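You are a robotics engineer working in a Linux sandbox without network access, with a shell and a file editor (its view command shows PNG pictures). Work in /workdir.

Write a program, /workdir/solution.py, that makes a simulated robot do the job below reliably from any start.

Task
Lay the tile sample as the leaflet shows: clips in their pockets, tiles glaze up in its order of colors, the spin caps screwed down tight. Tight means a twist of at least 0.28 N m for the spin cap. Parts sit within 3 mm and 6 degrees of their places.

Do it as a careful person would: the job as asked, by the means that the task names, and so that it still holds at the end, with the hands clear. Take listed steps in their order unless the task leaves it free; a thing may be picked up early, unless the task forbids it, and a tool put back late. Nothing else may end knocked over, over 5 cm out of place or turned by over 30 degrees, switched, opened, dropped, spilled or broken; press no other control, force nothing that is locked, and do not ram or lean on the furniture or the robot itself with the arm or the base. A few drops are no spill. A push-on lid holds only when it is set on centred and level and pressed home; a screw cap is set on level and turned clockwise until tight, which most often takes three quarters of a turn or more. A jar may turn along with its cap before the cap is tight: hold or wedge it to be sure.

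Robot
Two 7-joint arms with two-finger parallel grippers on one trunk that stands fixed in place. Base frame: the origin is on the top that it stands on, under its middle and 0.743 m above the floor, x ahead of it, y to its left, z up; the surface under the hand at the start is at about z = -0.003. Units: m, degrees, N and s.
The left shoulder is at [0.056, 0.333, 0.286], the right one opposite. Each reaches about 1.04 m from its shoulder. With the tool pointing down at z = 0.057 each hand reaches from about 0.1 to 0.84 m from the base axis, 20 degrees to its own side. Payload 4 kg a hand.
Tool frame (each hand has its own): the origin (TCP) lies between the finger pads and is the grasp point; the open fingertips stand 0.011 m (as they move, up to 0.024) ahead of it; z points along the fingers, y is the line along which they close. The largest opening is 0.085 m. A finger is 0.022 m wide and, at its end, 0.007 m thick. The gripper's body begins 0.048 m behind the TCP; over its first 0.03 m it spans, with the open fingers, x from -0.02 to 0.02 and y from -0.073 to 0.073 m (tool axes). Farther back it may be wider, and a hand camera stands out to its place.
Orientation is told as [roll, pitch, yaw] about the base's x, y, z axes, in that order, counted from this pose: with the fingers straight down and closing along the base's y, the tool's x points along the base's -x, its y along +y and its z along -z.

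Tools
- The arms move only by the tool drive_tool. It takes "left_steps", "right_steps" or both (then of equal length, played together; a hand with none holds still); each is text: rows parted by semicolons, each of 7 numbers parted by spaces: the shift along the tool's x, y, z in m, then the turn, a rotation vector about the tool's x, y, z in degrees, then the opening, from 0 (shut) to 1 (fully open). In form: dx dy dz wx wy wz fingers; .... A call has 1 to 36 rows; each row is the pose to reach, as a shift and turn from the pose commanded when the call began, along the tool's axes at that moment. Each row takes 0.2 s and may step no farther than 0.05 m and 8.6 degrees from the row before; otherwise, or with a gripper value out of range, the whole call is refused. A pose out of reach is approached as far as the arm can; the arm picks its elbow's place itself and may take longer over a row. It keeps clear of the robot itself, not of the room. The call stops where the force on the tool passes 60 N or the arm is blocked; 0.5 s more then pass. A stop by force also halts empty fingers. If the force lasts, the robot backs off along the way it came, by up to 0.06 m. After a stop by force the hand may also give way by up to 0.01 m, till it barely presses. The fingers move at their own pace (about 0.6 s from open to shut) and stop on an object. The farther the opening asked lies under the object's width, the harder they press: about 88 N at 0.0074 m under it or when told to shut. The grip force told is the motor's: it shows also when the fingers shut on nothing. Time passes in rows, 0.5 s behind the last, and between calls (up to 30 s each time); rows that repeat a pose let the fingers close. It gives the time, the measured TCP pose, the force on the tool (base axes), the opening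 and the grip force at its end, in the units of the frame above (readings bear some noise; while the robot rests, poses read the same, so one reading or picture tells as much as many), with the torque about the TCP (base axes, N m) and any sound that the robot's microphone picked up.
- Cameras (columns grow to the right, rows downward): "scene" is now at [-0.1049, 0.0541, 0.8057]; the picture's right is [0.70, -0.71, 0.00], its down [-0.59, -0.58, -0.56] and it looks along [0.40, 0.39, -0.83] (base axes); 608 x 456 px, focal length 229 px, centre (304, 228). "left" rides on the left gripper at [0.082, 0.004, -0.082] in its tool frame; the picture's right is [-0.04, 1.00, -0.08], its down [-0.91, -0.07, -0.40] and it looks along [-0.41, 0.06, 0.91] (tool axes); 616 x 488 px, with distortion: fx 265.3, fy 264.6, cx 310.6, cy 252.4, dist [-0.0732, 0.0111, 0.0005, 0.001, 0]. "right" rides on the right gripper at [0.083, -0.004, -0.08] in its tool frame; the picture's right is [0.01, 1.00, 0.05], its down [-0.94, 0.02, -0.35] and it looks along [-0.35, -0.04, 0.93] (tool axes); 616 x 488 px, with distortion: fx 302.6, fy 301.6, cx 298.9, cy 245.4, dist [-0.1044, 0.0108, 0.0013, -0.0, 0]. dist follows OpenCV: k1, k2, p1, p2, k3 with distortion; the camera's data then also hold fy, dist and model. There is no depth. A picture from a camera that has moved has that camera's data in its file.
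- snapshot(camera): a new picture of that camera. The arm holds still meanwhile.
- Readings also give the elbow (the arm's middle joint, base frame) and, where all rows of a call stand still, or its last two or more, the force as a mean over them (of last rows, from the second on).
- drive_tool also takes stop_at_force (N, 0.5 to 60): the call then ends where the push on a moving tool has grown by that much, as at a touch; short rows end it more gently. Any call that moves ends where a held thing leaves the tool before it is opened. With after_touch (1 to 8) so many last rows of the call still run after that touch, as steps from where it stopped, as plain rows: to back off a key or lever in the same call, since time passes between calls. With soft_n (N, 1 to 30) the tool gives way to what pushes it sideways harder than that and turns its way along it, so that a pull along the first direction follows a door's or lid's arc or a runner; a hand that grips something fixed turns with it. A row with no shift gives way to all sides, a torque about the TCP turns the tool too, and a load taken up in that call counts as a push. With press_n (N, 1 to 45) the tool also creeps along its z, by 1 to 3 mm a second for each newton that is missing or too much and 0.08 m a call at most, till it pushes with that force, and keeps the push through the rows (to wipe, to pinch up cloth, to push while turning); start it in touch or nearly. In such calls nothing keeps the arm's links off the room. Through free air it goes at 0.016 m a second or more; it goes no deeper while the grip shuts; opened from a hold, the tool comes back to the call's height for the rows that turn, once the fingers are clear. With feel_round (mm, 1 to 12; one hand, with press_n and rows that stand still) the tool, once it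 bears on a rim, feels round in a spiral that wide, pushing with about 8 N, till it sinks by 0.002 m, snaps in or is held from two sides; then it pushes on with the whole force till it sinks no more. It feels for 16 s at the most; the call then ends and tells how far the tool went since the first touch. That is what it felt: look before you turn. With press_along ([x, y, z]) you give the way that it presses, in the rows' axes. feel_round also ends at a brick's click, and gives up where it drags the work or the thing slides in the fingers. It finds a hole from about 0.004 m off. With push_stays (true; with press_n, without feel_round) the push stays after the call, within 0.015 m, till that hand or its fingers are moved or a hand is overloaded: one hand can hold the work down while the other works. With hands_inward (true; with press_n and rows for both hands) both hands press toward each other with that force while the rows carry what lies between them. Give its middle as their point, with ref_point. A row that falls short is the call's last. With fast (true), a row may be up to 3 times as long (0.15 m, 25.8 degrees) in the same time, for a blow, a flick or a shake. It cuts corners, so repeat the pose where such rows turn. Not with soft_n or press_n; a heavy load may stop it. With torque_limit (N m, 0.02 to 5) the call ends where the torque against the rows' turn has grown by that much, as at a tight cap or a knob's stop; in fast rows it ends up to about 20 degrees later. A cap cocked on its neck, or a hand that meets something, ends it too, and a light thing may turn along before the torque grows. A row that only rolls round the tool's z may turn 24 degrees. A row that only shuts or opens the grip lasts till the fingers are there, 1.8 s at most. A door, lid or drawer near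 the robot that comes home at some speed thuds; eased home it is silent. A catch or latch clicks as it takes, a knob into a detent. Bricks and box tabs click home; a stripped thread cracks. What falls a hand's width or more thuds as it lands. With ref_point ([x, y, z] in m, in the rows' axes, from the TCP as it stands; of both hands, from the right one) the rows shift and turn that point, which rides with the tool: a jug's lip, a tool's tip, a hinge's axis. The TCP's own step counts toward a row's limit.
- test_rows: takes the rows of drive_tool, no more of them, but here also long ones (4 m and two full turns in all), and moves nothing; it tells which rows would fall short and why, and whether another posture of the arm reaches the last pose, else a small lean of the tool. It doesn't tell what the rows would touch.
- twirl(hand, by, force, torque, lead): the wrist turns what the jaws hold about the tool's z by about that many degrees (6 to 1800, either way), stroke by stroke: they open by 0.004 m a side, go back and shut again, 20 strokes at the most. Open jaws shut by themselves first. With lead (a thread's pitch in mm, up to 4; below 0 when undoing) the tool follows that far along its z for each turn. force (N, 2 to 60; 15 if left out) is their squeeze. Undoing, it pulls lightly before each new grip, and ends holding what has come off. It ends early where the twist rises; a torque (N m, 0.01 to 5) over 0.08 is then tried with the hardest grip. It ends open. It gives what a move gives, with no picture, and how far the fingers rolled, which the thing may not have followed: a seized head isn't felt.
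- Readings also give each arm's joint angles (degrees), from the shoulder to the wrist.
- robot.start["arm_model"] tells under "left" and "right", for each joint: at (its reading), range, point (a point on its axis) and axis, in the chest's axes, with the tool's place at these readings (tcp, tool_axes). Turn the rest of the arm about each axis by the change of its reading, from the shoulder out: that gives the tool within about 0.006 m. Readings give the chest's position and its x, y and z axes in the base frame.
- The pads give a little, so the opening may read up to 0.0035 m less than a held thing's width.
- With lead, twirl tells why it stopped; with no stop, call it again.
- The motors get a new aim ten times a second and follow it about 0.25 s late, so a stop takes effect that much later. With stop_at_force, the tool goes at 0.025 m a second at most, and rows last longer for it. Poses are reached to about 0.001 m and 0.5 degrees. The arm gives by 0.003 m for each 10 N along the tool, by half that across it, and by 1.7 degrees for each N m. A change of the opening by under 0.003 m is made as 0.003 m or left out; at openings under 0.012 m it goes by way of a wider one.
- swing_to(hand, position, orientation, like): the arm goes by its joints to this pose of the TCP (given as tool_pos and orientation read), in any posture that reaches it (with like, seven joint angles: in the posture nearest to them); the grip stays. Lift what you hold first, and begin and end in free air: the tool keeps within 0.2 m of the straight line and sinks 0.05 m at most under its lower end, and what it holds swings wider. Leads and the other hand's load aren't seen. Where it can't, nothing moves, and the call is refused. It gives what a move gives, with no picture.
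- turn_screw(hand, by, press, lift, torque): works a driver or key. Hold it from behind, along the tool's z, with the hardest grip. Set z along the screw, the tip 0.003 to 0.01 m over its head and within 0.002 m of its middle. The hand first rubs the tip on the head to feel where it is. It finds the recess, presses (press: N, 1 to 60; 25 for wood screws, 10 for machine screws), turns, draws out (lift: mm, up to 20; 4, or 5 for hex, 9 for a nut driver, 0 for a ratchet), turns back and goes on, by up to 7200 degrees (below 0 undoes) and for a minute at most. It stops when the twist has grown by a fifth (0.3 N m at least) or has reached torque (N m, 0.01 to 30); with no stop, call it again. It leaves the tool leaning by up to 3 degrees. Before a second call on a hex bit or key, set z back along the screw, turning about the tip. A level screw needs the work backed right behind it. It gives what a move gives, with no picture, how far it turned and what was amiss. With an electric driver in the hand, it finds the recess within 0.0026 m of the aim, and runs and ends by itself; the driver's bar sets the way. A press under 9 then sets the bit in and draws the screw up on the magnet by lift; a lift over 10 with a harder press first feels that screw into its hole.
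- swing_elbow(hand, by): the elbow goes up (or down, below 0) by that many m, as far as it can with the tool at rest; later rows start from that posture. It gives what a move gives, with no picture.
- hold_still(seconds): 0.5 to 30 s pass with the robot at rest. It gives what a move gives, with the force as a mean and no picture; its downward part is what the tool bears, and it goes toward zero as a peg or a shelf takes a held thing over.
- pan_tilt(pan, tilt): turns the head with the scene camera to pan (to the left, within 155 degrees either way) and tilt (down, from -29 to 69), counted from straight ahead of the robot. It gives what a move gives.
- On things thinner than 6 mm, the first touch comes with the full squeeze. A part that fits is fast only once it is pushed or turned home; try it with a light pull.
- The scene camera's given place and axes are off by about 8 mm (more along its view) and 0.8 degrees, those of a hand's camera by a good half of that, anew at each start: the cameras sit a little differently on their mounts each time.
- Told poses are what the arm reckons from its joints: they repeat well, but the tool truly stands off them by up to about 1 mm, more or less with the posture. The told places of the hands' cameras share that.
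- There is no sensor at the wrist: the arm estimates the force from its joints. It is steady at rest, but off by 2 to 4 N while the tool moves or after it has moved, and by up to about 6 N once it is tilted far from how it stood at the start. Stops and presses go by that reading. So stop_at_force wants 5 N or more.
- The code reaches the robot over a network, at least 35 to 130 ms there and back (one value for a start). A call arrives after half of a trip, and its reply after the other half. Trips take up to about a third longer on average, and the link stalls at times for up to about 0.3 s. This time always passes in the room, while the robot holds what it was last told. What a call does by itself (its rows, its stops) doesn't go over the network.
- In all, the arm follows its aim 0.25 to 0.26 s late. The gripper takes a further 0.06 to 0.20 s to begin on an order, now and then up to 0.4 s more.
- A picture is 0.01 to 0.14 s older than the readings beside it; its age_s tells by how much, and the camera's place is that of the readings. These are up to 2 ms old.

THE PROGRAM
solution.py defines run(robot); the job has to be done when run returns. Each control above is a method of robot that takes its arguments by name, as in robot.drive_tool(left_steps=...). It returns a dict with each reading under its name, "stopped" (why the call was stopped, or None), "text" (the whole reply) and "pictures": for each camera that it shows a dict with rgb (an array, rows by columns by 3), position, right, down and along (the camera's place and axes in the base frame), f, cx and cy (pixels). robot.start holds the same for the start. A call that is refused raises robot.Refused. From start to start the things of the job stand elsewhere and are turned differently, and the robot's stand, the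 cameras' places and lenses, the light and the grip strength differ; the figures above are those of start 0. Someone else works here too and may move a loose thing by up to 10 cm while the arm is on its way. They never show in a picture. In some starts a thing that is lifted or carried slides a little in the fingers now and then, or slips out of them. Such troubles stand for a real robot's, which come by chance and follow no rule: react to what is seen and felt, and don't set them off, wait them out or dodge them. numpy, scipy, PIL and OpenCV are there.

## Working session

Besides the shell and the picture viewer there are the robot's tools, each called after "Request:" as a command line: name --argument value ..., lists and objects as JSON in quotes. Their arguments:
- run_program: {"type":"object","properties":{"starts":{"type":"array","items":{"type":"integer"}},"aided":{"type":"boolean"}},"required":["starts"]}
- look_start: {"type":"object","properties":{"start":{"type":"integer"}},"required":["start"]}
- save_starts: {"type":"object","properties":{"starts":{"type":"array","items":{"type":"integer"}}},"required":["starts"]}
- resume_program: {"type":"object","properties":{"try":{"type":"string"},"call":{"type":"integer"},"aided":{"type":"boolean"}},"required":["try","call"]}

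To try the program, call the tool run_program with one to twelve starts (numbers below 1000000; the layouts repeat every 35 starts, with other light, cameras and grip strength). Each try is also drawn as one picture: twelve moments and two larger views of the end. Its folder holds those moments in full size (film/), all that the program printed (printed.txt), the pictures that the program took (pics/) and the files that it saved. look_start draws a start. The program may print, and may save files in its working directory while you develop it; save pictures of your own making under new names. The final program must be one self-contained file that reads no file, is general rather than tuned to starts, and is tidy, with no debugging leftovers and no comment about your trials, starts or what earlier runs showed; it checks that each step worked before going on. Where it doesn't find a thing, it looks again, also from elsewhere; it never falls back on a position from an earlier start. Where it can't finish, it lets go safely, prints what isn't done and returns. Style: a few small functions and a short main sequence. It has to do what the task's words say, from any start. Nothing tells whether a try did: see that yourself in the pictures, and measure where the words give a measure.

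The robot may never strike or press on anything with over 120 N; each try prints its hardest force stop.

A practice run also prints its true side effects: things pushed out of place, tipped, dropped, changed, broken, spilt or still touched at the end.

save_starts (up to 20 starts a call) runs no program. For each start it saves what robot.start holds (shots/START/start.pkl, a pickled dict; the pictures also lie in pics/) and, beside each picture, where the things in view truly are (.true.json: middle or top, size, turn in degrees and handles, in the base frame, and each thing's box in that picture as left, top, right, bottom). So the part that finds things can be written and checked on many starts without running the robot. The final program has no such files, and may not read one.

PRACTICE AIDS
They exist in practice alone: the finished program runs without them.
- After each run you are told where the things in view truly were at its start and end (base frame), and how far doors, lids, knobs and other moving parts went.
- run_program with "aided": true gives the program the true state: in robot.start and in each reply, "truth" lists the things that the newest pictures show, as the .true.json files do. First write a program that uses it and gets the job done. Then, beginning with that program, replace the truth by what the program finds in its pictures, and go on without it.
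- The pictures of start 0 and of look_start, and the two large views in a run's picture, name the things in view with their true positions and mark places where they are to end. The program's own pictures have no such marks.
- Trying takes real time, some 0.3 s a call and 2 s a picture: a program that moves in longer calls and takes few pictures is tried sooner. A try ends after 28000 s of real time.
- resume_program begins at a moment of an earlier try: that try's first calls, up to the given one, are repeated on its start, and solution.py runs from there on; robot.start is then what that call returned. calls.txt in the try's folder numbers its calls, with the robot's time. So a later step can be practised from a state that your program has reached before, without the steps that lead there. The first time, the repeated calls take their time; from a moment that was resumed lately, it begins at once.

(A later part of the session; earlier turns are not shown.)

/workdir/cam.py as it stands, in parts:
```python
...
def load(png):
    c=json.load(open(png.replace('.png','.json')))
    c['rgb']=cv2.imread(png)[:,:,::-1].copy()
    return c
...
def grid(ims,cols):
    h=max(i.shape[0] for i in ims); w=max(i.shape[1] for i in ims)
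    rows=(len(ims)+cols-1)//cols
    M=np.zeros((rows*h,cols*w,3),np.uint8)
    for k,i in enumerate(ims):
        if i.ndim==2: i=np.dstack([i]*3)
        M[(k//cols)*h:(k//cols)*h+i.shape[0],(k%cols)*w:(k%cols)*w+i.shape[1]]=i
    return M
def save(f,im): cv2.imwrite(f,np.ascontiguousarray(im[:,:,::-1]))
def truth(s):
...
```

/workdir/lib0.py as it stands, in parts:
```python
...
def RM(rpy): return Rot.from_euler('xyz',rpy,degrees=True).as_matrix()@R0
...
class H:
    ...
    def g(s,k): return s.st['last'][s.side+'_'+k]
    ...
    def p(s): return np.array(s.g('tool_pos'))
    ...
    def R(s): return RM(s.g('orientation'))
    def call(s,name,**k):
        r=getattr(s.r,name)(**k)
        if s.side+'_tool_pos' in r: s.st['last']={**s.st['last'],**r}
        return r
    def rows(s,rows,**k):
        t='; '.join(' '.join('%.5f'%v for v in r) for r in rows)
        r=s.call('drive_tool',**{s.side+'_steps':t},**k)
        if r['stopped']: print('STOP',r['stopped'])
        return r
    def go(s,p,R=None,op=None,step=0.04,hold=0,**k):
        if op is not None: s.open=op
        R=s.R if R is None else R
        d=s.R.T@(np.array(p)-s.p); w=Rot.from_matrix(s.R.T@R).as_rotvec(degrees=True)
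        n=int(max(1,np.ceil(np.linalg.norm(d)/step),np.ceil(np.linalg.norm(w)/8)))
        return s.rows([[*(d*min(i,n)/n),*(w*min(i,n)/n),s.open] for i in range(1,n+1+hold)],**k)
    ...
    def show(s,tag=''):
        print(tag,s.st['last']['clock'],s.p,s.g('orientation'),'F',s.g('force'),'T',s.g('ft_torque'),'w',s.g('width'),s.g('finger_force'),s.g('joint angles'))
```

View /workdir/v/a.png

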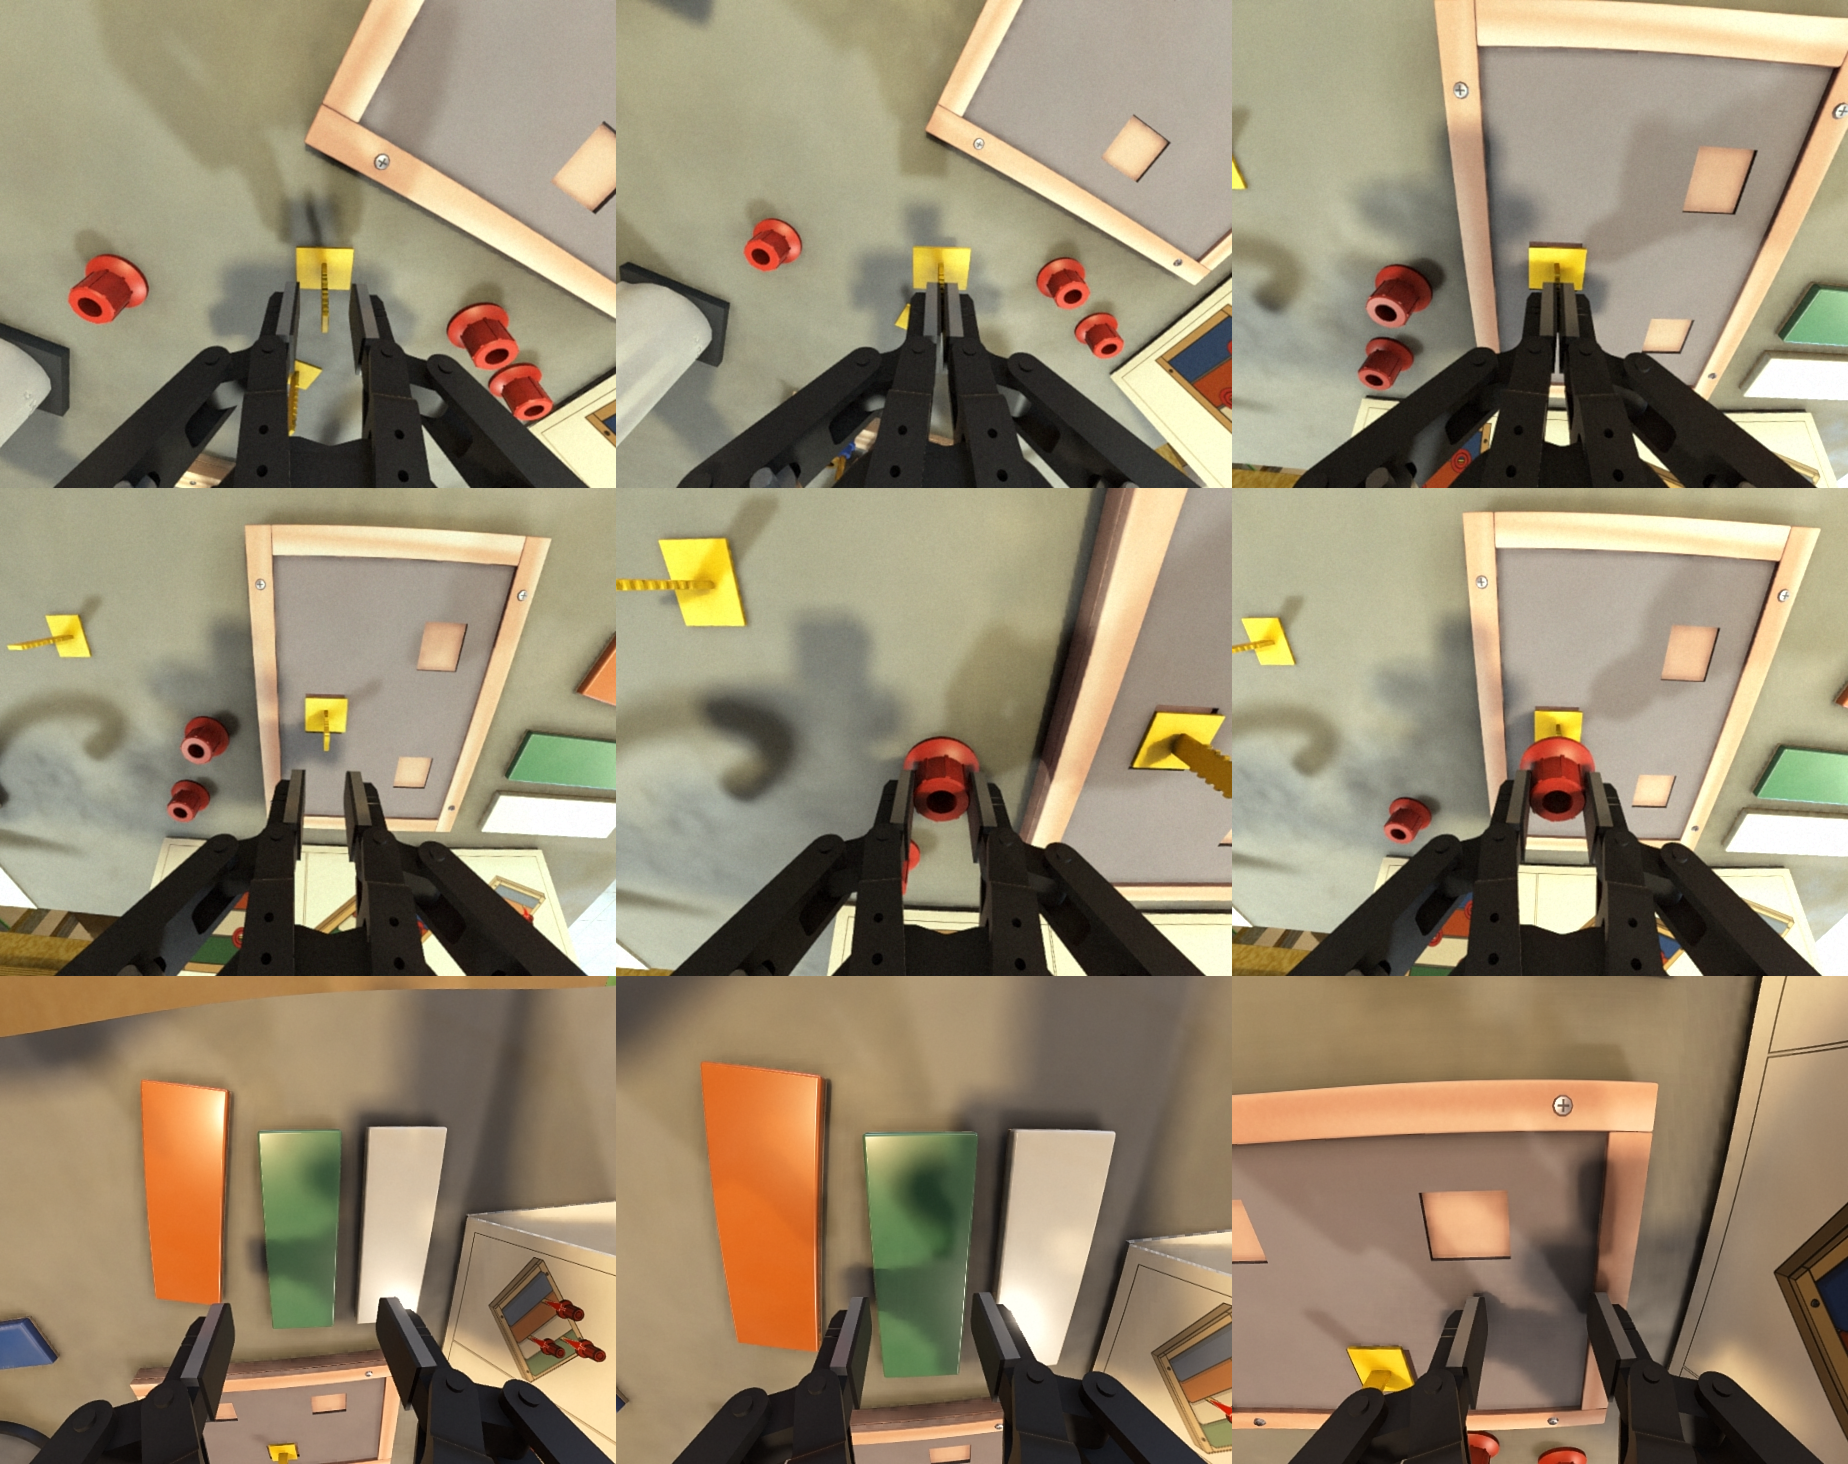

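```bash
cd /workdir; cat > e1.py <<'E'
def run(robot):
    st={'last':robot.start}
    L=H(robot,'left',st); R=H(robot,'right',st)
    L.show(); L.open=0.064/0.085
    Q=RM([0,0,-94])
    r=L.go([0.384,0.255,0.0185],Q,step=0.01); print([l for l in r['text'].split('\n') if not l.startswith(('right_','chest'))])
    print(robot.test_rows(left_steps='0 0 0.028 0 0 0 1')['text'])
    print(robot.start.keys())
E
cat lib0.py e1.py > solution.py
```

```text
(no output)
```

Request:
resume_program --try "006_start1" --call 89

```text
start 1: the program ran to its end; ended at 99 s after 2 calls; force stops 0; side effects: none; picture: runs/007_start1/film.png
truly, at the start (base frame, m): green sample tile middle [0.384, 0.255, -0.003], turned 86.0 degrees; white sample tile middle [0.452, 0.252, -0.003], turned -93.0 degrees; orange sample tile middle [0.309, 0.288, -0.003], turned -103.0 degrees; blue sample tile middle [0.063, 0.171, -0.003], turned 5.0 degrees; leveling clip middle [0.171, 0.028, 0.015], turned -64.0 degrees; leveling clip middle [0.26, -0.115, 0.015], turned -64.0 degrees; leveling clip middle [0.286, -0.211, 0.015], turned 90.0 degrees; spin cap middle [0.374, -0.107, 0.005], turned 172.0 degrees; spin cap middle [0.446, -0.138, 0.005], turned 150.0 degrees; spin cap middle [0.146, -0.188, 0.005], turned -119.0 degrees; gooseneck spout middle [0.455, -0.361, 0.099], turned -180.0 degrees; tile leaflet middle [0.61, 0.041, 0.132], turned -90.0 degrees; soap pump middle [0.352, -0.394, 0.037], turned -160.0 degrees; blue valve cartridge middle [0.29, -0.416, 0.031], turned -90.0 degrees; red valve cartridge middle [0.23, -0.417, 0.031], turned -90.0 degrees
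truly, at the end (base frame, m): green sample tile middle [0.384, 0.255, -0.003], turned 86.0 degrees; white sample tile middle [0.452, 0.252, -0.003], turned -93.0 degrees; orange sample tile middle [0.309, 0.288, -0.003], turned -103.0 degrees; blue sample tile middle [0.063, 0.171, -0.003], turned 5.0 degrees; leveling clip middle [0.171, 0.028, 0.015], turned -64.0 degrees; leveling clip middle [0.342, 0.0, 0.03], turned 1.0 degrees; leveling clip middle [0.286, -0.211, 0.015], turned 90.0 degrees; spin cap middle [0.376, -0.107, 0.005], turned 172.0 degrees; spin cap middle [0.446, -0.138, 0.005], turned 150.0 degrees; spin cap middle [0.146, -0.188, 0.005], turned -119.0 degrees; gooseneck spout middle [0.455, -0.361, 0.099], turned -180.0 degrees; tile leaflet middle [0.61, 0.041, 0.132], turned -90.0 degrees; soap pump middle [0.352, -0.394, 0.037], turned -160.0 degrees; blue valve cartridge middle [0.29, -0.416, 0.031], turned -90.0 degrees; red valve cartridge middle [0.23, -0.417, 0.031], turned -90.0 degrees; bonnet nut middle [0.292, -0.526, 0.0], turned -61.0 degrees
 96.7 [0.3834 0.256  0.091 ] [-0.2, 0.0, -93.9] F [0.4, 0.5, 0.2] T [-0.15, 0.35, -0.16] w 0.0644 0.0 [-27.2, 94.0, -117.6, 123.7, 77.2, 115.0, 175.5]
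['clock: 98.5', 'left_tool_pos: [0.383, 0.2545, 0.0459]', 'left_orientation: [0.2, 0.1, -93.9]', 'left_force: [-0.1, 0.7, 1.2]', 'left_ft_torque: [-0.23, 0.14, -0.1]', 'left_width: 0.0644', 'left_finger_force: 0.1', 'left_joint angles: [-26.7, 101.6, -115.2, 126.3, 84.8, 117.1, 175.7]', 'left_elbow: [0.423, 0.5281, 0.207]', 'left hand out of reach, approached as far as the arm can: row 6 (row 6: joint 6, 7 at its end (1 is at the shoulder); short by 0.01 m and 0.0 degrees)', "left joints allow a turn about the tool's z of: [0.0, -360.0]", 'head pan, tilt: [9.0, 66.5]']
left hand would fall short: row 1 (row 1: joint 6, 7 at its end (1 is at the shoulder); short by 0.017 m and 0.0 degrees; another posture of the arm reaches the last pose)
dict_keys(['stopped', 'text', 'clock', 'left_tool_pos', 'left_orientation', 'left_force', 'left_mean force', 'left_ft_torque', 'left_width', 'left_finger_force', 'left_joint angles', 'left_elbow', 'right_tool_pos', 'right_orientation', 'right_force', 'right_mean force', 'right_ft_torque', 'right_width', 'right_finger_force', 'right_joint angles', 'right_elbow', 'chest position', 'chest axes', 'head pan, tilt', 'pictures', 'arm_model'])
```

```bash
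cd /workdir; cat > e1.py <<'E'
def err(h,p,R):
    return (np.array(p)-h.p), Rot.from_matrix(R@h.R.T).as_rotvec(degrees=True)
def extra(r): return [l for l in r['text'].split('\n') if not l.startswith(('right_','left_','chest','head'))]
def run(robot):
    np.set_printoptions(suppress=True,precision=2)
    st={'last':robot.start}
    L=H(robot,'left',st); R=H(robot,'right',st)
    def pe(h,p,Q,tag):
        e=err(h,p,Q); print(tag,e[0]*1000,e[1],h.g('force'))
    R.go([0.3,-0.25,0.3])
    r=L.call('swing_to',hand='left',position=[0.36,0.25,0.25],orientation=[0,0,90],like=[15,15,0,110,0,55,75]); print(extra(r)); L.show()
    for up in(0.0025,0.004,0.008):
      for p,y in(([0.35,0.03,0.06],90),([0.30,0.08,0.05],90),([0.33,0.3,0.06],90)):
        Q=RM([0,0,y]); L.go(np.array(p)+[0,0,.02],Q); L.go(p,Q,step=up); pe(L,p,Q,'go %g'%up)
        for i in range(4):
            d,w=err(L,p,Q); d=L.R.T@d; w=L.R.T@w
            L.rows([[*(d-[0,0,up]),*w,1],[*d,*w,1],[*d,*w,1]]); pe(L,p,Q,'  again')
    L.show()
    import time
    for p,o in(([0.25,0.33,0.05],[-28,0,0]),([0.25,0.33,0.05],[28,0,0])):
        Q=Rot.from_euler('xyz',o,degrees=True).as_matrix()@RM([0,0,90])
        L.go([0.33,0.33,0.1],Q); r=L.go(p,Q); print(extra(r)); L.show(); print(L.g('elbow'))
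        for i in range(3):
            d,w=err(L,p,Q); u=L.R.T@[0,0,.003]; d=L.R.T@d; w=L.R.T@w
            L.rows([[*(d+u),*w,1],[*d,*w,1],[*d,*w,1]]); pe(L,p,Q,'  again')
        L.go([0.33,0.33,0.1],Q)
E
cat lib0.py e1.py > solution.py
```

```text
(no output)
```

Request:
run_program --starts '[1]' --aided true

```text
start 1: the program ran to its end; ended at 96 s after 68 calls; force stops 0; side effects: none; picture: runs/008_start1/film.png
truly, at the start (base frame, m): green sample tile middle [0.384, 0.255, -0.003], turned 86.0 degrees; white sample tile middle [0.452, 0.252, -0.003], turned -93.0 degrees; orange sample tile middle [0.309, 0.288, -0.003], turned -103.0 degrees; blue sample tile middle [0.063, 0.171, -0.003], turned 5.0 degrees; leveling clip middle [0.171, 0.028, 0.015], turned -64.0 degrees; leveling clip middle [0.26, -0.115, 0.015], turned -64.0 degrees; leveling clip middle [0.286, -0.211, 0.015], turned 90.0 degrees; spin cap middle [0.374, -0.107, 0.005], turned 172.0 degrees; spin cap middle [0.446, -0.138, 0.005], turned 150.0 degrees; spin cap middle [0.146, -0.188, 0.005], turned -119.0 degrees; gooseneck spout middle [0.455, -0.361, 0.099], turned -180.0 degrees; tile leaflet middle [0.61, 0.041, 0.132], turned -90.0 degrees; soap pump middle [0.352, -0.394, 0.037], turned -160.0 degrees; blue valve cartridge middle [0.29, -0.416, 0.031], turned -90.0 degrees; red valve cartridge middle [0.23, -0.417, 0.031], turned -90.0 degrees
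truly, at the end (base frame, m): green sample tile middle [0.384, 0.255, -0.003], turned 86.0 degrees; white sample tile middle [0.452, 0.252, -0.003], turned -93.0 degrees; orange sample tile middle [0.309, 0.288, -0.003], turned -103.0 degrees; blue sample tile middle [0.063, 0.171, -0.003], turned 5.0 degrees; leveling clip middle [0.171, 0.028, 0.015], turned -64.0 degrees; leveling clip middle [0.26, -0.115, 0.015], turned -64.0 degrees; leveling clip middle [0.286, -0.211, 0.015], turned 90.0 degrees; spin cap middle [0.374, -0.107, 0.005], turned 172.0 degrees; spin cap middle [0.446, -0.138, 0.005], turned 150.0 degrees; spin cap middle [0.146, -0.188, 0.005], turned -119.0 degrees; gooseneck spout middle [0.455, -0.361, 0.099], turned -180.0 degrees; soap pump middle [0.352, -0.394, 0.037], turned -160.0 degrees; blue valve cartridge middle [0.29, -0.416, 0.031], turned -90.0 degrees; red valve cartridge middle [0.23, -0.417, 0.031], turned -90.0 degrees; tile leaflet middle [0.61, 0.041, 0.132], turned -90.0 degrees; bonnet nut middle [0.292, -0.526, 0.0], turned -61.0 degrees
0.0, 1.4]
  again [ 0.  -0.5 -0.3] [-0.   0.2 -0.1] [-0.1, 0.4, 0.9]
go 0.004 [-0.1  0.   0.3] [-0.3 -0.3  0.4] [0.1, 0.3, 0.2]
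  again [ 0.2  0.  -0.4] [ 0.1  0.3 -0.1] [1.1, 1.4, 0.2]
  again [ 0.2 -0.6 -0.7] [ 0.1 -0.2 -0.1] [-0.2, 0.9, 0.4]
  again [-0.3  0.8  0.7] [-0.2 -0.  -0.1] [-0.5, 0.0, -0.3]
  again [-0.1 -0.5 -0.6] [-0.2 -0.  -0.1] [0.2, 0.9, 0.5]
go 0.004 [0.1 0.2 0. ] [ 0.   0.  -0.1] [-0.3, 0.1, 0.5]
  again [0.1 0.2 0.1] [ 0.   0.  -0.1] [-0.2, 0.0, 0.2]
  again [-0.7  0.1  0.1] [ 0.   0.  -0.1] [-0.8, 0.2, 0.6]
  again [ 0.2 -0.9 -0.1] [ 0.   0.  -0.1] [0.1, -0.2, -0.1]
  again [-0.3  0.3 -0.1] [0.  0.  0.4] [0.2, -0.1, -0.6]
go 0.008 [-0.4 -0.4  0.7] [ 0.3  0.  -0.1] [0.6, -1.5, 0.3]
  again [-0.3 -0.3 -0.6] [-0.2 -0.  -0.1] [0.1, 1.0, 0.6]
  again [ 0.1 -0.2  0. ] [0.3 0.1 0.4] [0.5, -0.1, 0.3]
  again [0.6 0.5 0. ] [-0.2 -0.  -0.1] [-0.1, 0.8, -0.5]
  again [-0.7  0.   0.6] [-0.2 -0.  -0.1] [0.3, 0.5, -0.1]
go 0.008 [0.3 0.1 0.5] [ 0.3  0.1 -0.1] [-0.1, -0.8, 0.6]
  again [-0.8  0.  -0.4] [-0.2  0.   0.4] [-0.4, -0.5, 0.0]
  again [0.2 0.  0.1] [-0.1 -0.5 -0.1] [0.8, 0.8, 0.3]
  again [ 0.   0.  -0.2] [-0.2 -0.  -0.1] [0.2, 0.0, 0.9]
  again [ 0.  -0.6  0. ] [ 0.2  0.  -0.1] [1.2, 0.7, 1.2]
go 0.008 [0.  0.8 0.4] [-0.5 -0.1 -0. ] [-0.5, 0.6, 0.4]
  again [-0.6  0.1  0. ] [ 0.   0.1 -0. ] [0.2, -0.1, -0.1]
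  again [0.5 0.1 0.2] [0. 0. 0.] [0.6, 1.2, 0.6]
  again [ 0.  -0.1 -0.3] [0. 0. 0.] [0.5, 0.5, -0.2]
  again [ 0.   0.  -0.1] [0. 0. 0.] [1.4, -0.1, 0.9]
 79.3 [0.33 0.3  0.06] [0.0, 0.0, 90.0] F [1.4, -0.1, 0.9] T [-0.08, 0.34, -0.45] w 0.0852 0.0 [-3.0, 25.3, -11.6, 137.2, 15.5, 18.6, 67.8]
['clock: 82.9', "left joints allow a turn about the tool's z of: [160.0, -350.0]"]
 82.9 [0.25 0.33 0.05] [0.2, 28.5, 90.3] F [0.4, 0.0, 0.1] T [-0.09, 0.09, -0.33] w 0.0852 0.1 [-67.7, 41.8, -40.8, 143.9, 5.8, 17.9, 115.2]
[0.1589, 0.5888, 0.602]
  again [-0.5 -0.1 -0.3] [-0.1  -0.18  0.29] [0.0, 0.6, 1.1]
  again [ 0.5 -0.4  0.1] [-0.1   0.26 -0.24] [0.6, 1.2, 1.4]
  again [0.  0.6 0. ] [-0.1  -0.27 -0.16] [0.9, 0.7, 1.7]
['clock: 91.1', "left joints allow a turn about the tool's z of: [230.0, -190.0]"]
 91.1 [0.25 0.33 0.05] [0.0, -28.1, 90.2] F [1.3, -0.6, -0.1] T [0.14, 0.29, 0.03] w 0.0852 0.1 [36.0, 33.4, -1.6, 145.0, 51.3, 29.8, 1.4]
[0.2499, 0.1979, 0.637]
  again [ 0.   0.  -0.3] [-0.   -0.09  0.25] [1.1, 1.1, -0.4]
  again [0.  0.1 0. ] [ 0.   -0.09 -0.25] [0.6, -0.2, -0.1]
  again [ 0.4 -0.7  0.2] [-0.   -0.09  0.25] [0.3, 0.1, 0.0]
```

```bash
cd /workdir; head -22 runs/008_start1/printed.txt
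```

```text
['clock: 5.5']
 5.5 [0.36 0.25 0.25] [0.2, 0.1, 90.0] F [-0.1, 0.1, 0.4] T [0.15, 0.18, -0.29] w 0.0852 0.1 [5.1, 4.8, -10.2, 112.8, 0.8, 62.6, 74.4]
go 0.0025 [-0.2  0.  -0.5] [ 0.   0.1 -0. ] [0.7, 0.4, -0.3]
  again [-0.2  0.  -0.4] [ 0.   0.1 -0. ] [0.9, 0.0, 0.7]
  again [-0.3 -0.2  0.3] [ 0.   0.1 -0. ] [0.2, 0.0, 0.7]
  again [ 0.3 -0.4 -0.4] [ 0.1 -0.4  0. ] [-0.1, -0.5, 0.9]
  again [-0.3  0.1  0.5] [ 0.   0.1 -0. ] [0.8, -0.2, 0.7]
go 0.0025 [-0.2  0.7  0. ] [ 0.   0.1 -0. ] [0.7, 0.0, 0.1]
  again [-0.2  0.1  0.2] [ 0.   0.1 -0. ] [0.3, 0.3, -0.4]
  again [-0.3 -0.5  0.1] [ 0.1 -0.4  0. ] [0.1, 1.0, 0.0]
  again [ 0.8  0.5 -0.4] [ 0.   0.1 -0. ] [0.4, 0.9, 1.2]
  again [-0.3  0.1  0.2] [ 0.   0.1 -0. ] [0.1, 0.4, 0.3]
go 0.0025 [-0.1 -0.4 -0.7] [-0.2  0.1 -0.1] [1.1, 1.2, 0.3]
  again [ 0.9 -0.4  0.3] [-0.1 -0.4 -0.1] [0.8, 1.1, 0.1]
  again [-0.5  0.3 -0.3] [0.3 0.2 0.4] [-0.3, 0.6, -0.1]
  again [0.2 0.  0. ] [-0.2  0.1 -0.1] [-0.7, -0.2, 0.2]
  again [ 0.3 -0.4  0.2] [ 0.1 -0.2 -0.1] [0.2, 0.5, -0.3]
go 0.004 [-0.7 -0.5  0.2] [-0.   0.2 -0.1] [-0.3, 1.1, 0.4]
  again [ 0.6 -0.1 -0.2] [0.  0.2 0.4] [0.8, 0.3, 0.6]
  again [-0.8 -0.4 -0.4] [ 0.1 -0.3 -0.1] [0.0, 0.2, 1.1]
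  again [0.6 0.8 0.5] [-0.   0.2 -0.1] [0.2, 0.0, 1.4]
  again [ 0.  -0.5 -0.3] [-0.   0.2 -0.1] [-0.1, 0.4, 0.9]
```

```bash
cd /workdir; cat > e1.py <<'E'
def err(h,p,R):
    return (np.array(p)-h.p), Rot.from_matrix(R@h.R.T).as_rotvec(degrees=True)
def run(robot):
    np.set_printoptions(suppress=True,precision=1)
    st={'last':robot.start}
    L=H(robot,'left',st); R=H(robot,'right',st)
    def pe(h,p,Q):
        e=err(h,p,Q); print((-Q.T@e[0]*1000).round(1).tolist(),(-Q.T@e[1]).round(1).tolist(),end=' | ')
    R.go([0.3,-0.25,0.3])
    r=L.call('swing_to',hand='left',position=[0.36,0.25,0.25],orientation=[0,0,60],like=[15,15,0,110,0,55,105])
    L.go([0.35,0.1,0.06]); p=L.p;Q=L.R
    for name,d in(('zero',[0]*6),('x',[.0002,0,0,0,0,0]),('y',[0,.0002,0,0,0,0]),('rz',[0,0,0,0,0,.1]),('rx',[0,0,0,.1,0,0]),('-rz',[0,0,0,0,0,-.1])):
        print('\n',name)
        for i in range(8):
            L.rows([[*(np.array(d)-[0,0,.004,0,0,0]),1],[*d,1],[*d,1]]); pe(L,p,Q)
    for name,d in(('zero',[0]*6),('x',[.0002,0,0,0,0,0]),('rz',[0,0,0,0,0,.1])):
        print('\n wide',name)
        for i in range(8):
            L.rows([[*(np.array(d)-[.002,.002,.004,1,1,1]),1],[*d,1],[*d,1]]); pe(L,p,Q)
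E
cat lib0.py e1.py > solution.py
```

```text
(no output)
```

Request:
run_program --starts '[1]' --aided true

```text
start 1: the program ran to its end; ended at 90 s after 75 calls; force stops 0; side effects: none; picture: runs/009_start1/film.png
truly, at the start (base frame, m): green sample tile middle [0.384, 0.255, -0.003], turned 86.0 degrees; white sample tile middle [0.452, 0.252, -0.003], turned -93.0 degrees; orange sample tile middle [0.309, 0.288, -0.003], turned -103.0 degrees; blue sample tile middle [0.063, 0.171, -0.003], turned 5.0 degrees; leveling clip middle [0.171, 0.028, 0.015], turned -64.0 degrees; leveling clip middle [0.26, -0.115, 0.015], turned -64.0 degrees; leveling clip middle [0.286, -0.211, 0.015], turned 90.0 degrees; spin cap middle [0.374, -0.107, 0.005], turned 172.0 degrees; spin cap middle [0.446, -0.138, 0.005], turned 150.0 degrees; spin cap middle [0.146, -0.188, 0.005], turned -119.0 degrees; gooseneck spout middle [0.455, -0.361, 0.099], turned -180.0 degrees; tile leaflet middle [0.61, 0.041, 0.132], turned -90.0 degrees; soap pump middle [0.352, -0.394, 0.037], turned -160.0 degrees; blue valve cartridge middle [0.29, -0.416, 0.031], turned -90.0 degrees; red valve cartridge middle [0.23, -0.417, 0.031], turned -90.0 degrees
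truly, at the end (base frame, m): green sample tile middle [0.384, 0.255, -0.003], turned 86.0 degrees; white sample tile middle [0.452, 0.252, -0.003], turned -93.0 degrees; orange sample tile middle [0.309, 0.288, -0.003], turned -103.0 degrees; blue sample tile middle [0.063, 0.171, -0.003], turned 5.0 degrees; leveling clip middle [0.171, 0.028, 0.015], turned -64.0 degrees; leveling clip middle [0.26, -0.115, 0.015], turned -64.0 degrees; leveling clip middle [0.286, -0.211, 0.015], turned 90.0 degrees; spin cap middle [0.374, -0.107, 0.005], turned 172.0 degrees; spin cap middle [0.446, -0.138, 0.005], turned 150.0 degrees; spin cap middle [0.146, -0.188, 0.005], turned -119.0 degrees; gooseneck spout middle [0.455, -0.361, 0.099], turned -180.0 degrees; tile leaflet middle [0.61, 0.041, 0.132], turned -90.0 degrees; soap pump middle [0.352, -0.394, 0.037], turned -160.0 degrees; blue valve cartridge middle [0.29, -0.416, 0.031], turned -90.0 degrees; red valve cartridge middle [0.23, -0.417, 0.031], turned -90.0 degrees; bonnet nut middle [0.292, -0.526, 0.0], turned -61.0 degrees
 -0.5] [0.1, 0.1, 0.0] | [-0.7, 0.4, -0.9] [-0.0, 0.1, 0.0] | [-0.7, 0.3, -0.8] [-0.0, 0.1, 0.0] | [0.0, -0.1, -1.1] [0.1, 0.1, 0.0] | [-0.7, 0.4, -1.0] [-0.0, 0.1, 0.0] | 
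 x
[-0.3, 0.2, -1.1] [0.1, 0.1, 0.0] | [-0.2, 0.4, -0.8] [-0.0, 0.1, 0.0] | [0.7, -0.0, -1.1] [0.1, 0.1, 0.0] | [0.4, -0.0, -0.3] [0.1, 0.1, 0.0] | [0.2, 0.2, -0.8] [0.1, 0.1, 0.0] | [0.5, 0.1, -0.3] [-0.0, 0.1, 0.0] | [1.3, 0.5, -1.1] [-0.0, 0.1, 0.0] | [0.9, -0.2, -0.6] [0.1, 0.1, 0.0] | 
 y
[1.6, 0.4, -0.7] [-0.0, 0.1, 0.0] | [0.9, 0.8, -0.4] [-0.0, 0.1, 0.0] | [1.3, 0.4, -0.8] [0.1, 0.1, 0.0] | [1.1, 1.1, -0.6] [0.1, 0.1, 0.0] | [1.2, 1.1, -0.4] [0.1, 0.1, 0.0] | [1.1, 1.5, -0.6] [0.1, 0.1, 0.0] | [1.0, 1.9, -0.4] [-0.0, 0.1, 0.0] | [0.9, 1.9, -0.6] [-0.0, 0.1, 0.0] | 
 rz
[0.9, 1.9, -0.5] [-0.0, 0.1, 0.0] | [0.9, 1.9, -0.7] [-0.0, 0.1, 0.0] | [0.9, 1.9, -0.6] [0.1, 0.1, 0.5] | [0.8, 2.1, -0.7] [0.1, 0.1, 0.5] | [0.8, 2.1, -0.6] [0.1, 0.1, 0.5] | [1.6, 1.6, -1.0] [0.1, 0.1, 0.5] | [0.9, 2.3, -0.9] [0.1, 0.1, 0.5] | [1.5, 1.9, -0.1] [0.1, 0.1, 1.0] | 
 rx
[0.9, 1.4, -1.0] [0.2, 0.1, 1.0] | [0.9, 1.6, -0.7] [0.1, 0.1, 1.0] | [0.9, 1.6, -0.8] [0.2, 0.1, 1.0] | [1.1, 1.2, -0.8] [0.9, 0.2, 1.0] | [1.2, 1.1, -0.4] [0.8, 0.2, 1.0] | [0.9, 1.6, -0.8] [0.8, 0.2, 1.0] | [1.2, 1.4, -0.7] [0.8, 0.2, 1.0] | [1.2, 1.3, -0.9] [0.9, 0.2, 1.0] | 
 -rz
[1.4, 1.7, -1.2] [0.8, 0.2, 1.0] | [1.3, 1.4, -0.8] [0.8, 0.2, 0.5] | [1.3, 1.5, -1.0] [0.9, 0.2, 0.5] | [1.6, 1.5, -0.5] [0.8, 0.2, 0.5] | [1.6, 1.6, -0.5] [0.8, 0.2, 0.5] | [1.6, 1.6, -0.6] [0.8, 0.2, 0.5] | [1.1, 1.7, -0.6] [0.9, 0.2, -0.0] | [1.2, 1.6, -0.8] [0.8, 0.2, -0.0] | 
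 wide zero
[1.1, 1.5, -0.6] [1.0, 0.3, -0.1] | [1.3, 1.7, -1.3] [1.0, 0.3, -0.1] | [1.3, 1.6, -0.8] [0.8, -0.0, -0.0] | [1.3, 1.9, -0.8] [0.9, 0.2, 0.2] | [1.0, 1.5, -0.9] [1.0, 0.2, 0.2] | [1.0, 2.0, -1.0] [1.0, 0.2, -0.3] | [1.0, 1.9, -1.3] [0.8, -0.0, -0.1] | [0.6, 1.8, -1.0] [0.9, 0.1, -0.1] | 
 wide x
[1.4, 1.4, -1.1] [1.0, 0.2, -0.1] | [1.8, 1.6, -1.0] [1.0, 0.2, -0.1] | [2.0, 1.4, -1.3] [1.1, 0.2, -0.1] | [2.1, 1.6, -0.9] [0.9, -0.0, -0.0] | [2.0, 1.7, -0.9] [1.0, 0.2, 0.1] | [2.3, 1.7, -0.8] [1.0, 0.2, -0.2] | [2.8, 2.0, -1.1] [0.8, -0.0, -0.0] | [2.7, 1.8, -1.1] [0.9, 0.2, 0.1] | 
 wide rz
[3.0, 1.8, -1.2] [1.0, 0.3, 0.2] | [2.9, 1.4, -0.9] [0.9, 0.1, -0.1] | [2.4, 1.9, -1.2] [1.0, 0.2, 0.4] | [2.5, 1.8, -1.0] [0.9, 0.2, 0.1] | [2.5, 1.8, -0.8] [0.9, 0.2, 0.7] | [2.6, 2.0, -1.3] [1.0, 0.2, 0.7] | [2.5, 2.1, -1.2] [1.0, 0.2, 0.6] | [2.8, 1.6, -1.0] [1.0, 0.2, 0.6] |
```

```bash
cd /workdir; head -9 runs/009_start1/printed.txt
```

```text
 zero
[-0.6, -0.2, -1.0] [0.1, 0.1, 0.0] | [-0.6, 0.1, -1.1] [0.1, 0.1, 0.0] | [-0.6, 0.2, -0.9] [-0.0, 0.1, 0.0] | [-0.6, 0.1, -0.5] [0.1, 0.1, 0.0] | [-0.7, 0.4, -0.9] [-0.0, 0.1, 0.0] | [-0.7, 0.3, -0.8] [-0.0, 0.1, 0.0] | [0.0, -0.1, -1.1] [0.1, 0.1, 0.0] | [-0.7, 0.4, -1.0] [-0.0, 0.1, 0.0] | 
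 x
[-0.3, 0.2, -1.1] [0.1, 0.1, 0.0] | [-0.2, 0.4, -0.8] [-0.0, 0.1, 0.0] | [0.7, -0.0, -1.1] [0.1, 0.1, 0.0] | [0.4, -0.0, -0.3] [0.1, 0.1, 0.0] | [0.2, 0.2, -0.8] [0.1, 0.1, 0.0] | [0.5, 0.1, -0.3] [-0.0, 0.1, 0.0] | [1.3, 0.5, -1.1] [-0.0, 0.1, 0.0] | [0.9, -0.2, -0.6] [0.1, 0.1, 0.0] | 
 y
[1.6, 0.4, -0.7] [-0.0, 0.1, 0.0] | [0.9, 0.8, -0.4] [-0.0, 0.1, 0.0] | [1.3, 0.4, -0.8] [0.1, 0.1, 0.0] | [1.1, 1.1, -0.6] [0.1, 0.1, 0.0] | [1.2, 1.1, -0.4] [0.1, 0.1, 0.0] | [1.1, 1.5, -0.6] [0.1, 0.1, 0.0] | [1.0, 1.9, -0.4] [-0.0, 0.1, 0.0] | [0.9, 1.9, -0.6] [-0.0, 0.1, 0.0] | 
 rz
[0.9, 1.9, -0.5] [-0.0, 0.1, 0.0] | [0.9, 1.9, -0.7] [-0.0, 0.1, 0.0] | [0.9, 1.9, -0.6] [0.1, 0.1, 0.5] | [0.8, 2.1, -0.7] [0.1, 0.1, 0.5] | [0.8, 2.1, -0.6] [0.1, 0.1, 0.5] | [1.6, 1.6, -1.0] [0.1, 0.1, 0.5] | [0.9, 2.3, -0.9] [0.1, 0.1, 0.5] | [1.5, 1.9, -0.1] [0.1, 0.1, 1.0] | 
```

```bash
cd /workdir; cat > t5.py <<'E'
from cam import *
B=pickle.load(open('boards.pkl','rb'))
def rel(t,p):
    a=np.radians(t['yaw']); R=np.array([[np.cos(a),np.sin(a)],[-np.sin(a),np.cos(a)]])
    return R@(np.array(p[:2])-t['centre'][:2])
for s in range(35):
    b=B[s]; bt={'centre':b[1:3],'yaw':np.degrees(b[3])}
    T=truth(s)+(truth(s+35) if s<5 else [])
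    parts=[t for t in T if t['name'].split()[-1] in('tile','clip','cap')]
    o=f'{s} '
    for n in('tile leaflet','gooseneck spout','soap pump'):
        t=[t for t in T if t['name']==n]
        if not t: o+=' - '; continue
        t=t[0]
        d=[np.linalg.norm(np.maximum(abs(rel(t,p['centre']))-np.array(t['size'][:2])/2,0)) for p in parts]
        o+=f"| {rel(bt,t['centre']).round(2)} {t['yaw']-bt['yaw']:.0f} {t['size'][0 if 'leaf' in n else 1]} d={min(d):.3f} {parts[np.argmin(d)]['name'].split()[-1]} "
    P=np.array([rel(bt,p['centre']) for p in parts])
    print(o,P.min(0).round(2),P.max(0).round(2))
V=pickle.load(open('runs/006_start1/views.pkl','rb'))
z=lambda v,x,y:cv2.resize(v['rgb'][y-40:y+40,x-50:x+50],None,fx=5,fy=5,interpolation=cv2.INTER_NEAREST)
save('v/a.png',grid([z(V[13],230,140),z(V[13],380,170),z(V[13],330,380),z(V[5],325,265),z(V[7],325,230),z(V[9],325,290)],3))
E
python3 t5.py
```

```text
0  - | [ 0.1 -0.4] -181 0.141 d=0.127 cap | [-0.   -0.43] -161 0.075 d=0.109 cap  [-0.28 -0.33] [0.13 0.26]
1 | [0.27 0.01] -90 0.444 d=0.056 tile | [ 0.11 -0.39] -180 0.141 d=0.152 cap | [ 0.01 -0.42] -160 0.075 d=0.157 clip  [-0.28 -0.24] [0.11 0.26]
2 | [ 0.26 -0.02] -91 0.408 d=0.068 clip | [ 0.1  -0.42] 179 0.141 d=0.100 clip | [-0.01 -0.45] -161 0.075 d=0.114 cap  [-0.24 -0.3 ] [0.15 0.26]
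3 | [ 0.29 -0.02] -91 0.44 d=0.061 cap | [ 0.12 -0.4 ] -181 0.141 d=0.077 cap | [ 0.02 -0.43] -161 0.075 d=0.169 cap  [-0.25 -0.26] [0.13 0.25]
4 | [0.27 0.01] -89 0.44 d=0.046 tile | [ 0.12 -0.4 ] -179 0.141 d=0.101 cap | [ 0.02 -0.43] -159 0.075 d=0.102 clip  [-0.2  -0.29] [0.12 0.25]
5 | [ 0.27 -0.  ] -90 0.451 d=0.068 cap | [ 0.11 -0.41] 180 0.141 d=0.045 cap | [ 0.01 -0.44] -160 0.075 d=0.096 cap  [-0.25 -0.32] [0.18 0.29]
6 | [0.25 0.01] -89 0.423 d=0.058 tile | [ 0.1 -0.4] 181 0.141 d=0.102 cap | [ 0.   -0.43] -159 0.075 d=0.191 cap  [-0.27 -0.22] [0.11 0.25]
7 | [ 0.28 -0.01] -91 0.398 d=0.068 tile | [ 0.1 -0.4] 179 0.141 d=0.128 clip | [-0.   -0.43] -161 0.075 d=0.169 clip  [-0.27 -0.23] [0.13 0.28]
8 | [ 0.29 -0.  ] -92 0.412 d=0.058 tile | [ 0.11 -0.4 ] -181 0.141 d=0.105 clip | [ 0.01 -0.43] -161 0.075 d=0.144 clip  [-0.22 -0.33] [0.14 0.21]
9 | [ 0.27 -0.01] -91 0.438 d=0.064 tile | [ 0.11 -0.4 ] -181 0.141 d=0.138 cap | [ 0.   -0.43] -161 0.075 d=0.189 clip  [-0.27 -0.24] [0.13 0.26]
10 | [0.28 0.01] -89 0.401 d=0.050 tile | [ 0.12 -0.41] -180 0.141 d=0.100 cap | [ 0.02 -0.44] -160 0.075 d=0.116 cap  [-0.21 -0.31] [0.14 0.23]
11 | [ 0.28 -0.  ] -90 0.436 d=0.066 tile | [ 0.12 -0.4 ] 180 0.141 d=0.049 clip | [ 0.01 -0.44] -160 0.075 d=0.129 cap  [-0.19 -0.29] [0.17 0.22]
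12 | [0.25 0.  ] -90 0.436 d=0.055 tile | [ 0.09 -0.4 ] 180 0.141 d=0.070 cap | [-0.01 -0.43] -160 0.075 d=0.150 cap  [-0.27 -0.26] [0.1  0.27]
13 | [ 0.26 -0.03] -91 0.44 d=0.052 clip | [ 0.1 -0.4] 180 0.141 d=0.155 clip | [-0.   -0.43] -160 0.075 d=0.189 cap  [-0.26 -0.27] [0.11 0.28]
14 | [ 0.28 -0.01] -89 0.444 d=0.056 tile | [ 0.13 -0.39] 180 0.141 d=0.111 cap | [ 0.02 -0.43] -160 0.075 d=0.138 clip  [-0.23 -0.29] [0.17 0.27]
15 | [ 0.27 -0.01] -90 0.427 d=0.084 tile | [ 0.11 -0.41] 180 0.141 d=0.071 cap | [ 0.01 -0.45] -160 0.075 d=0.150 cap  [-0.21 -0.3 ] [0.11 0.26]
16 | [0.28 0.  ] -91 0.431 d=0.062 tile | [ 0.11 -0.4 ] 179 0.141 d=0.061 cap | [ 0.01 -0.43] -161 0.075 d=0.165 cap  [-0.21 -0.26] [0.13 0.25]
17 | [0.26 0.01] -89 0.453 d=0.052 tile | [ 0.11 -0.4 ] 181 0.141 d=0.128 cap | [ 0.01 -0.43] -159 0.075 d=0.170 cap  [-0.24 -0.22] [0.1  0.26]
18 | [ 0.26 -0.01] -90 0.435 d=0.052 tile | [ 0.09 -0.41] 180 0.141 d=0.158 cap | [-0.01 -0.44] -160 0.075 d=0.071 cap  [-0.28 -0.37] [0.11 0.24]
19 | [ 0.26 -0.08] -88 0.416 d=0.123 clip | [ 0.11 -0.41] -179 0.141 d=0.063 clip | [ 0.   -0.44] -159 0.075 d=0.127 clip  [-0.25 -0.29] [0.11 0.25]
20 | [0.27 0.04] -91 0.4 d=0.062 tile | [ 0.1 -0.4] 180 0.141 d=0.120 clip | [-0.   -0.43] -160 0.075 d=0.154 clip  [-0.29 -0.25] [0.12 0.25]
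21 | [0.27 0.02] -89 0.444 d=0.024 clip | [ 0.12 -0.39] -179 0.141 d=0.114 clip | [ 0.02 -0.42] -159 0.075 d=0.072 clip  [-0.18 -0.32] [0.14 0.26]
22 | [ 0.25 -0.06] -92 0.391 d=0.107 tile | [ 0.11 -0.41] 179 0.141 d=0.093 clip | [ 0.   -0.45] -161 0.075 d=0.059 clip  [-0.23 -0.35] [0.23 0.26]
23 | [ 0.28 -0.01] -90 0.441 d=0.051 tile | [ 0.12 -0.41] -180 0.141 d=0.075 cap | [ 0.01 -0.44] -160 0.075 d=0.142 cap  [-0.25 -0.27] [0.12 0.19]
24 | [ 0.28 -0.02] -87 0.402 d=0.046 tile | [ 0.11 -0.4 ] 180 0.141 d=0.031 cap | [ 0.01 -0.44] -160 0.075 d=0.103 cap  [-0.25 -0.31] [0.13 0.21]
25 | [ 0.29 -0.01] -91 0.426 d=0.050 tile | [ 0.12 -0.41] -181 0.141 d=0.095 cap | [ 0.02 -0.44] -161 0.075 d=0.075 cap  [-0.24 -0.32] [0.14 0.23]
26 | [ 0.26 -0.02] -88 0.41 d=0.076 tile | [ 0.1 -0.4] -179 0.141 d=0.108 cap | [-0.01 -0.43] -159 0.075 d=0.149 cap  [-0.19 -0.27] [0.23 0.26]
27 | [0.27 0.01] -89 0.431 d=0.049 tile | [ 0.1  -0.41] 179 0.141 d=0.056 clip | [ 0.   -0.44] -161 0.075 d=0.089 cap  [-0.2  -0.32] [0.12 0.23]
28 | [0.26 0.  ] -89 0.444 d=0.035 cap | [ 0.11 -0.4 ] 181 0.141 d=0.082 cap | [ 0.01 -0.44] -159 0.075 d=0.182 cap  [-0.25 -0.26] [0.17 0.3 ]
29 | [ 0.29 -0.02] -90 0.412 d=0.085 cap | [ 0.12 -0.41] -180 0.141 d=0.083 cap | [ 0.02 -0.44] -160 0.075 d=0.097 cap  [-0.29 -0.3 ] [0.11 0.25]
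30  - | [ 0.12 -0.41] 181 0.141 d=0.048 cap | [ 0.01 -0.44] -159 0.075 d=0.086 cap  [-0.29 -0.32] [0.2  0.29]
31 | [ 0.29 -0.01] -90 0.419 d=0.072 tile | [ 0.12 -0.39] 180 0.141 d=0.154 cap | [ 0.01 -0.43] -160 0.075 d=0.162 cap  [-0.27 -0.28] [0.14 0.26]
32 | [ 0.27 -0.09] -92 0.404 d=0.083 clip | [ 0.13 -0.39] 181 0.141 d=0.061 cap | [ 0.03 -0.43] -159 0.075 d=0.040 cap  [-0.19 -0.35] [0.14 0.26]
33 | [ 0.26 -0.03] -90 0.419 d=0.044 tile | [ 0.1  -0.42] -180 0.141 d=0.150 cap | [ 0.   -0.45] -160 0.075 d=0.089 cap  [-0.24 -0.34] [0.12 0.23]
34 | [ 0.28 -0.  ] -90 0.409 d=0.062 tile | [ 0.11 -0.39] 180 0.141 d=0.117 clip | [ 0.01 -0.42] -160 0.075 d=0.114 clip  [-0.25 -0.32] [0.12 0.23]
```

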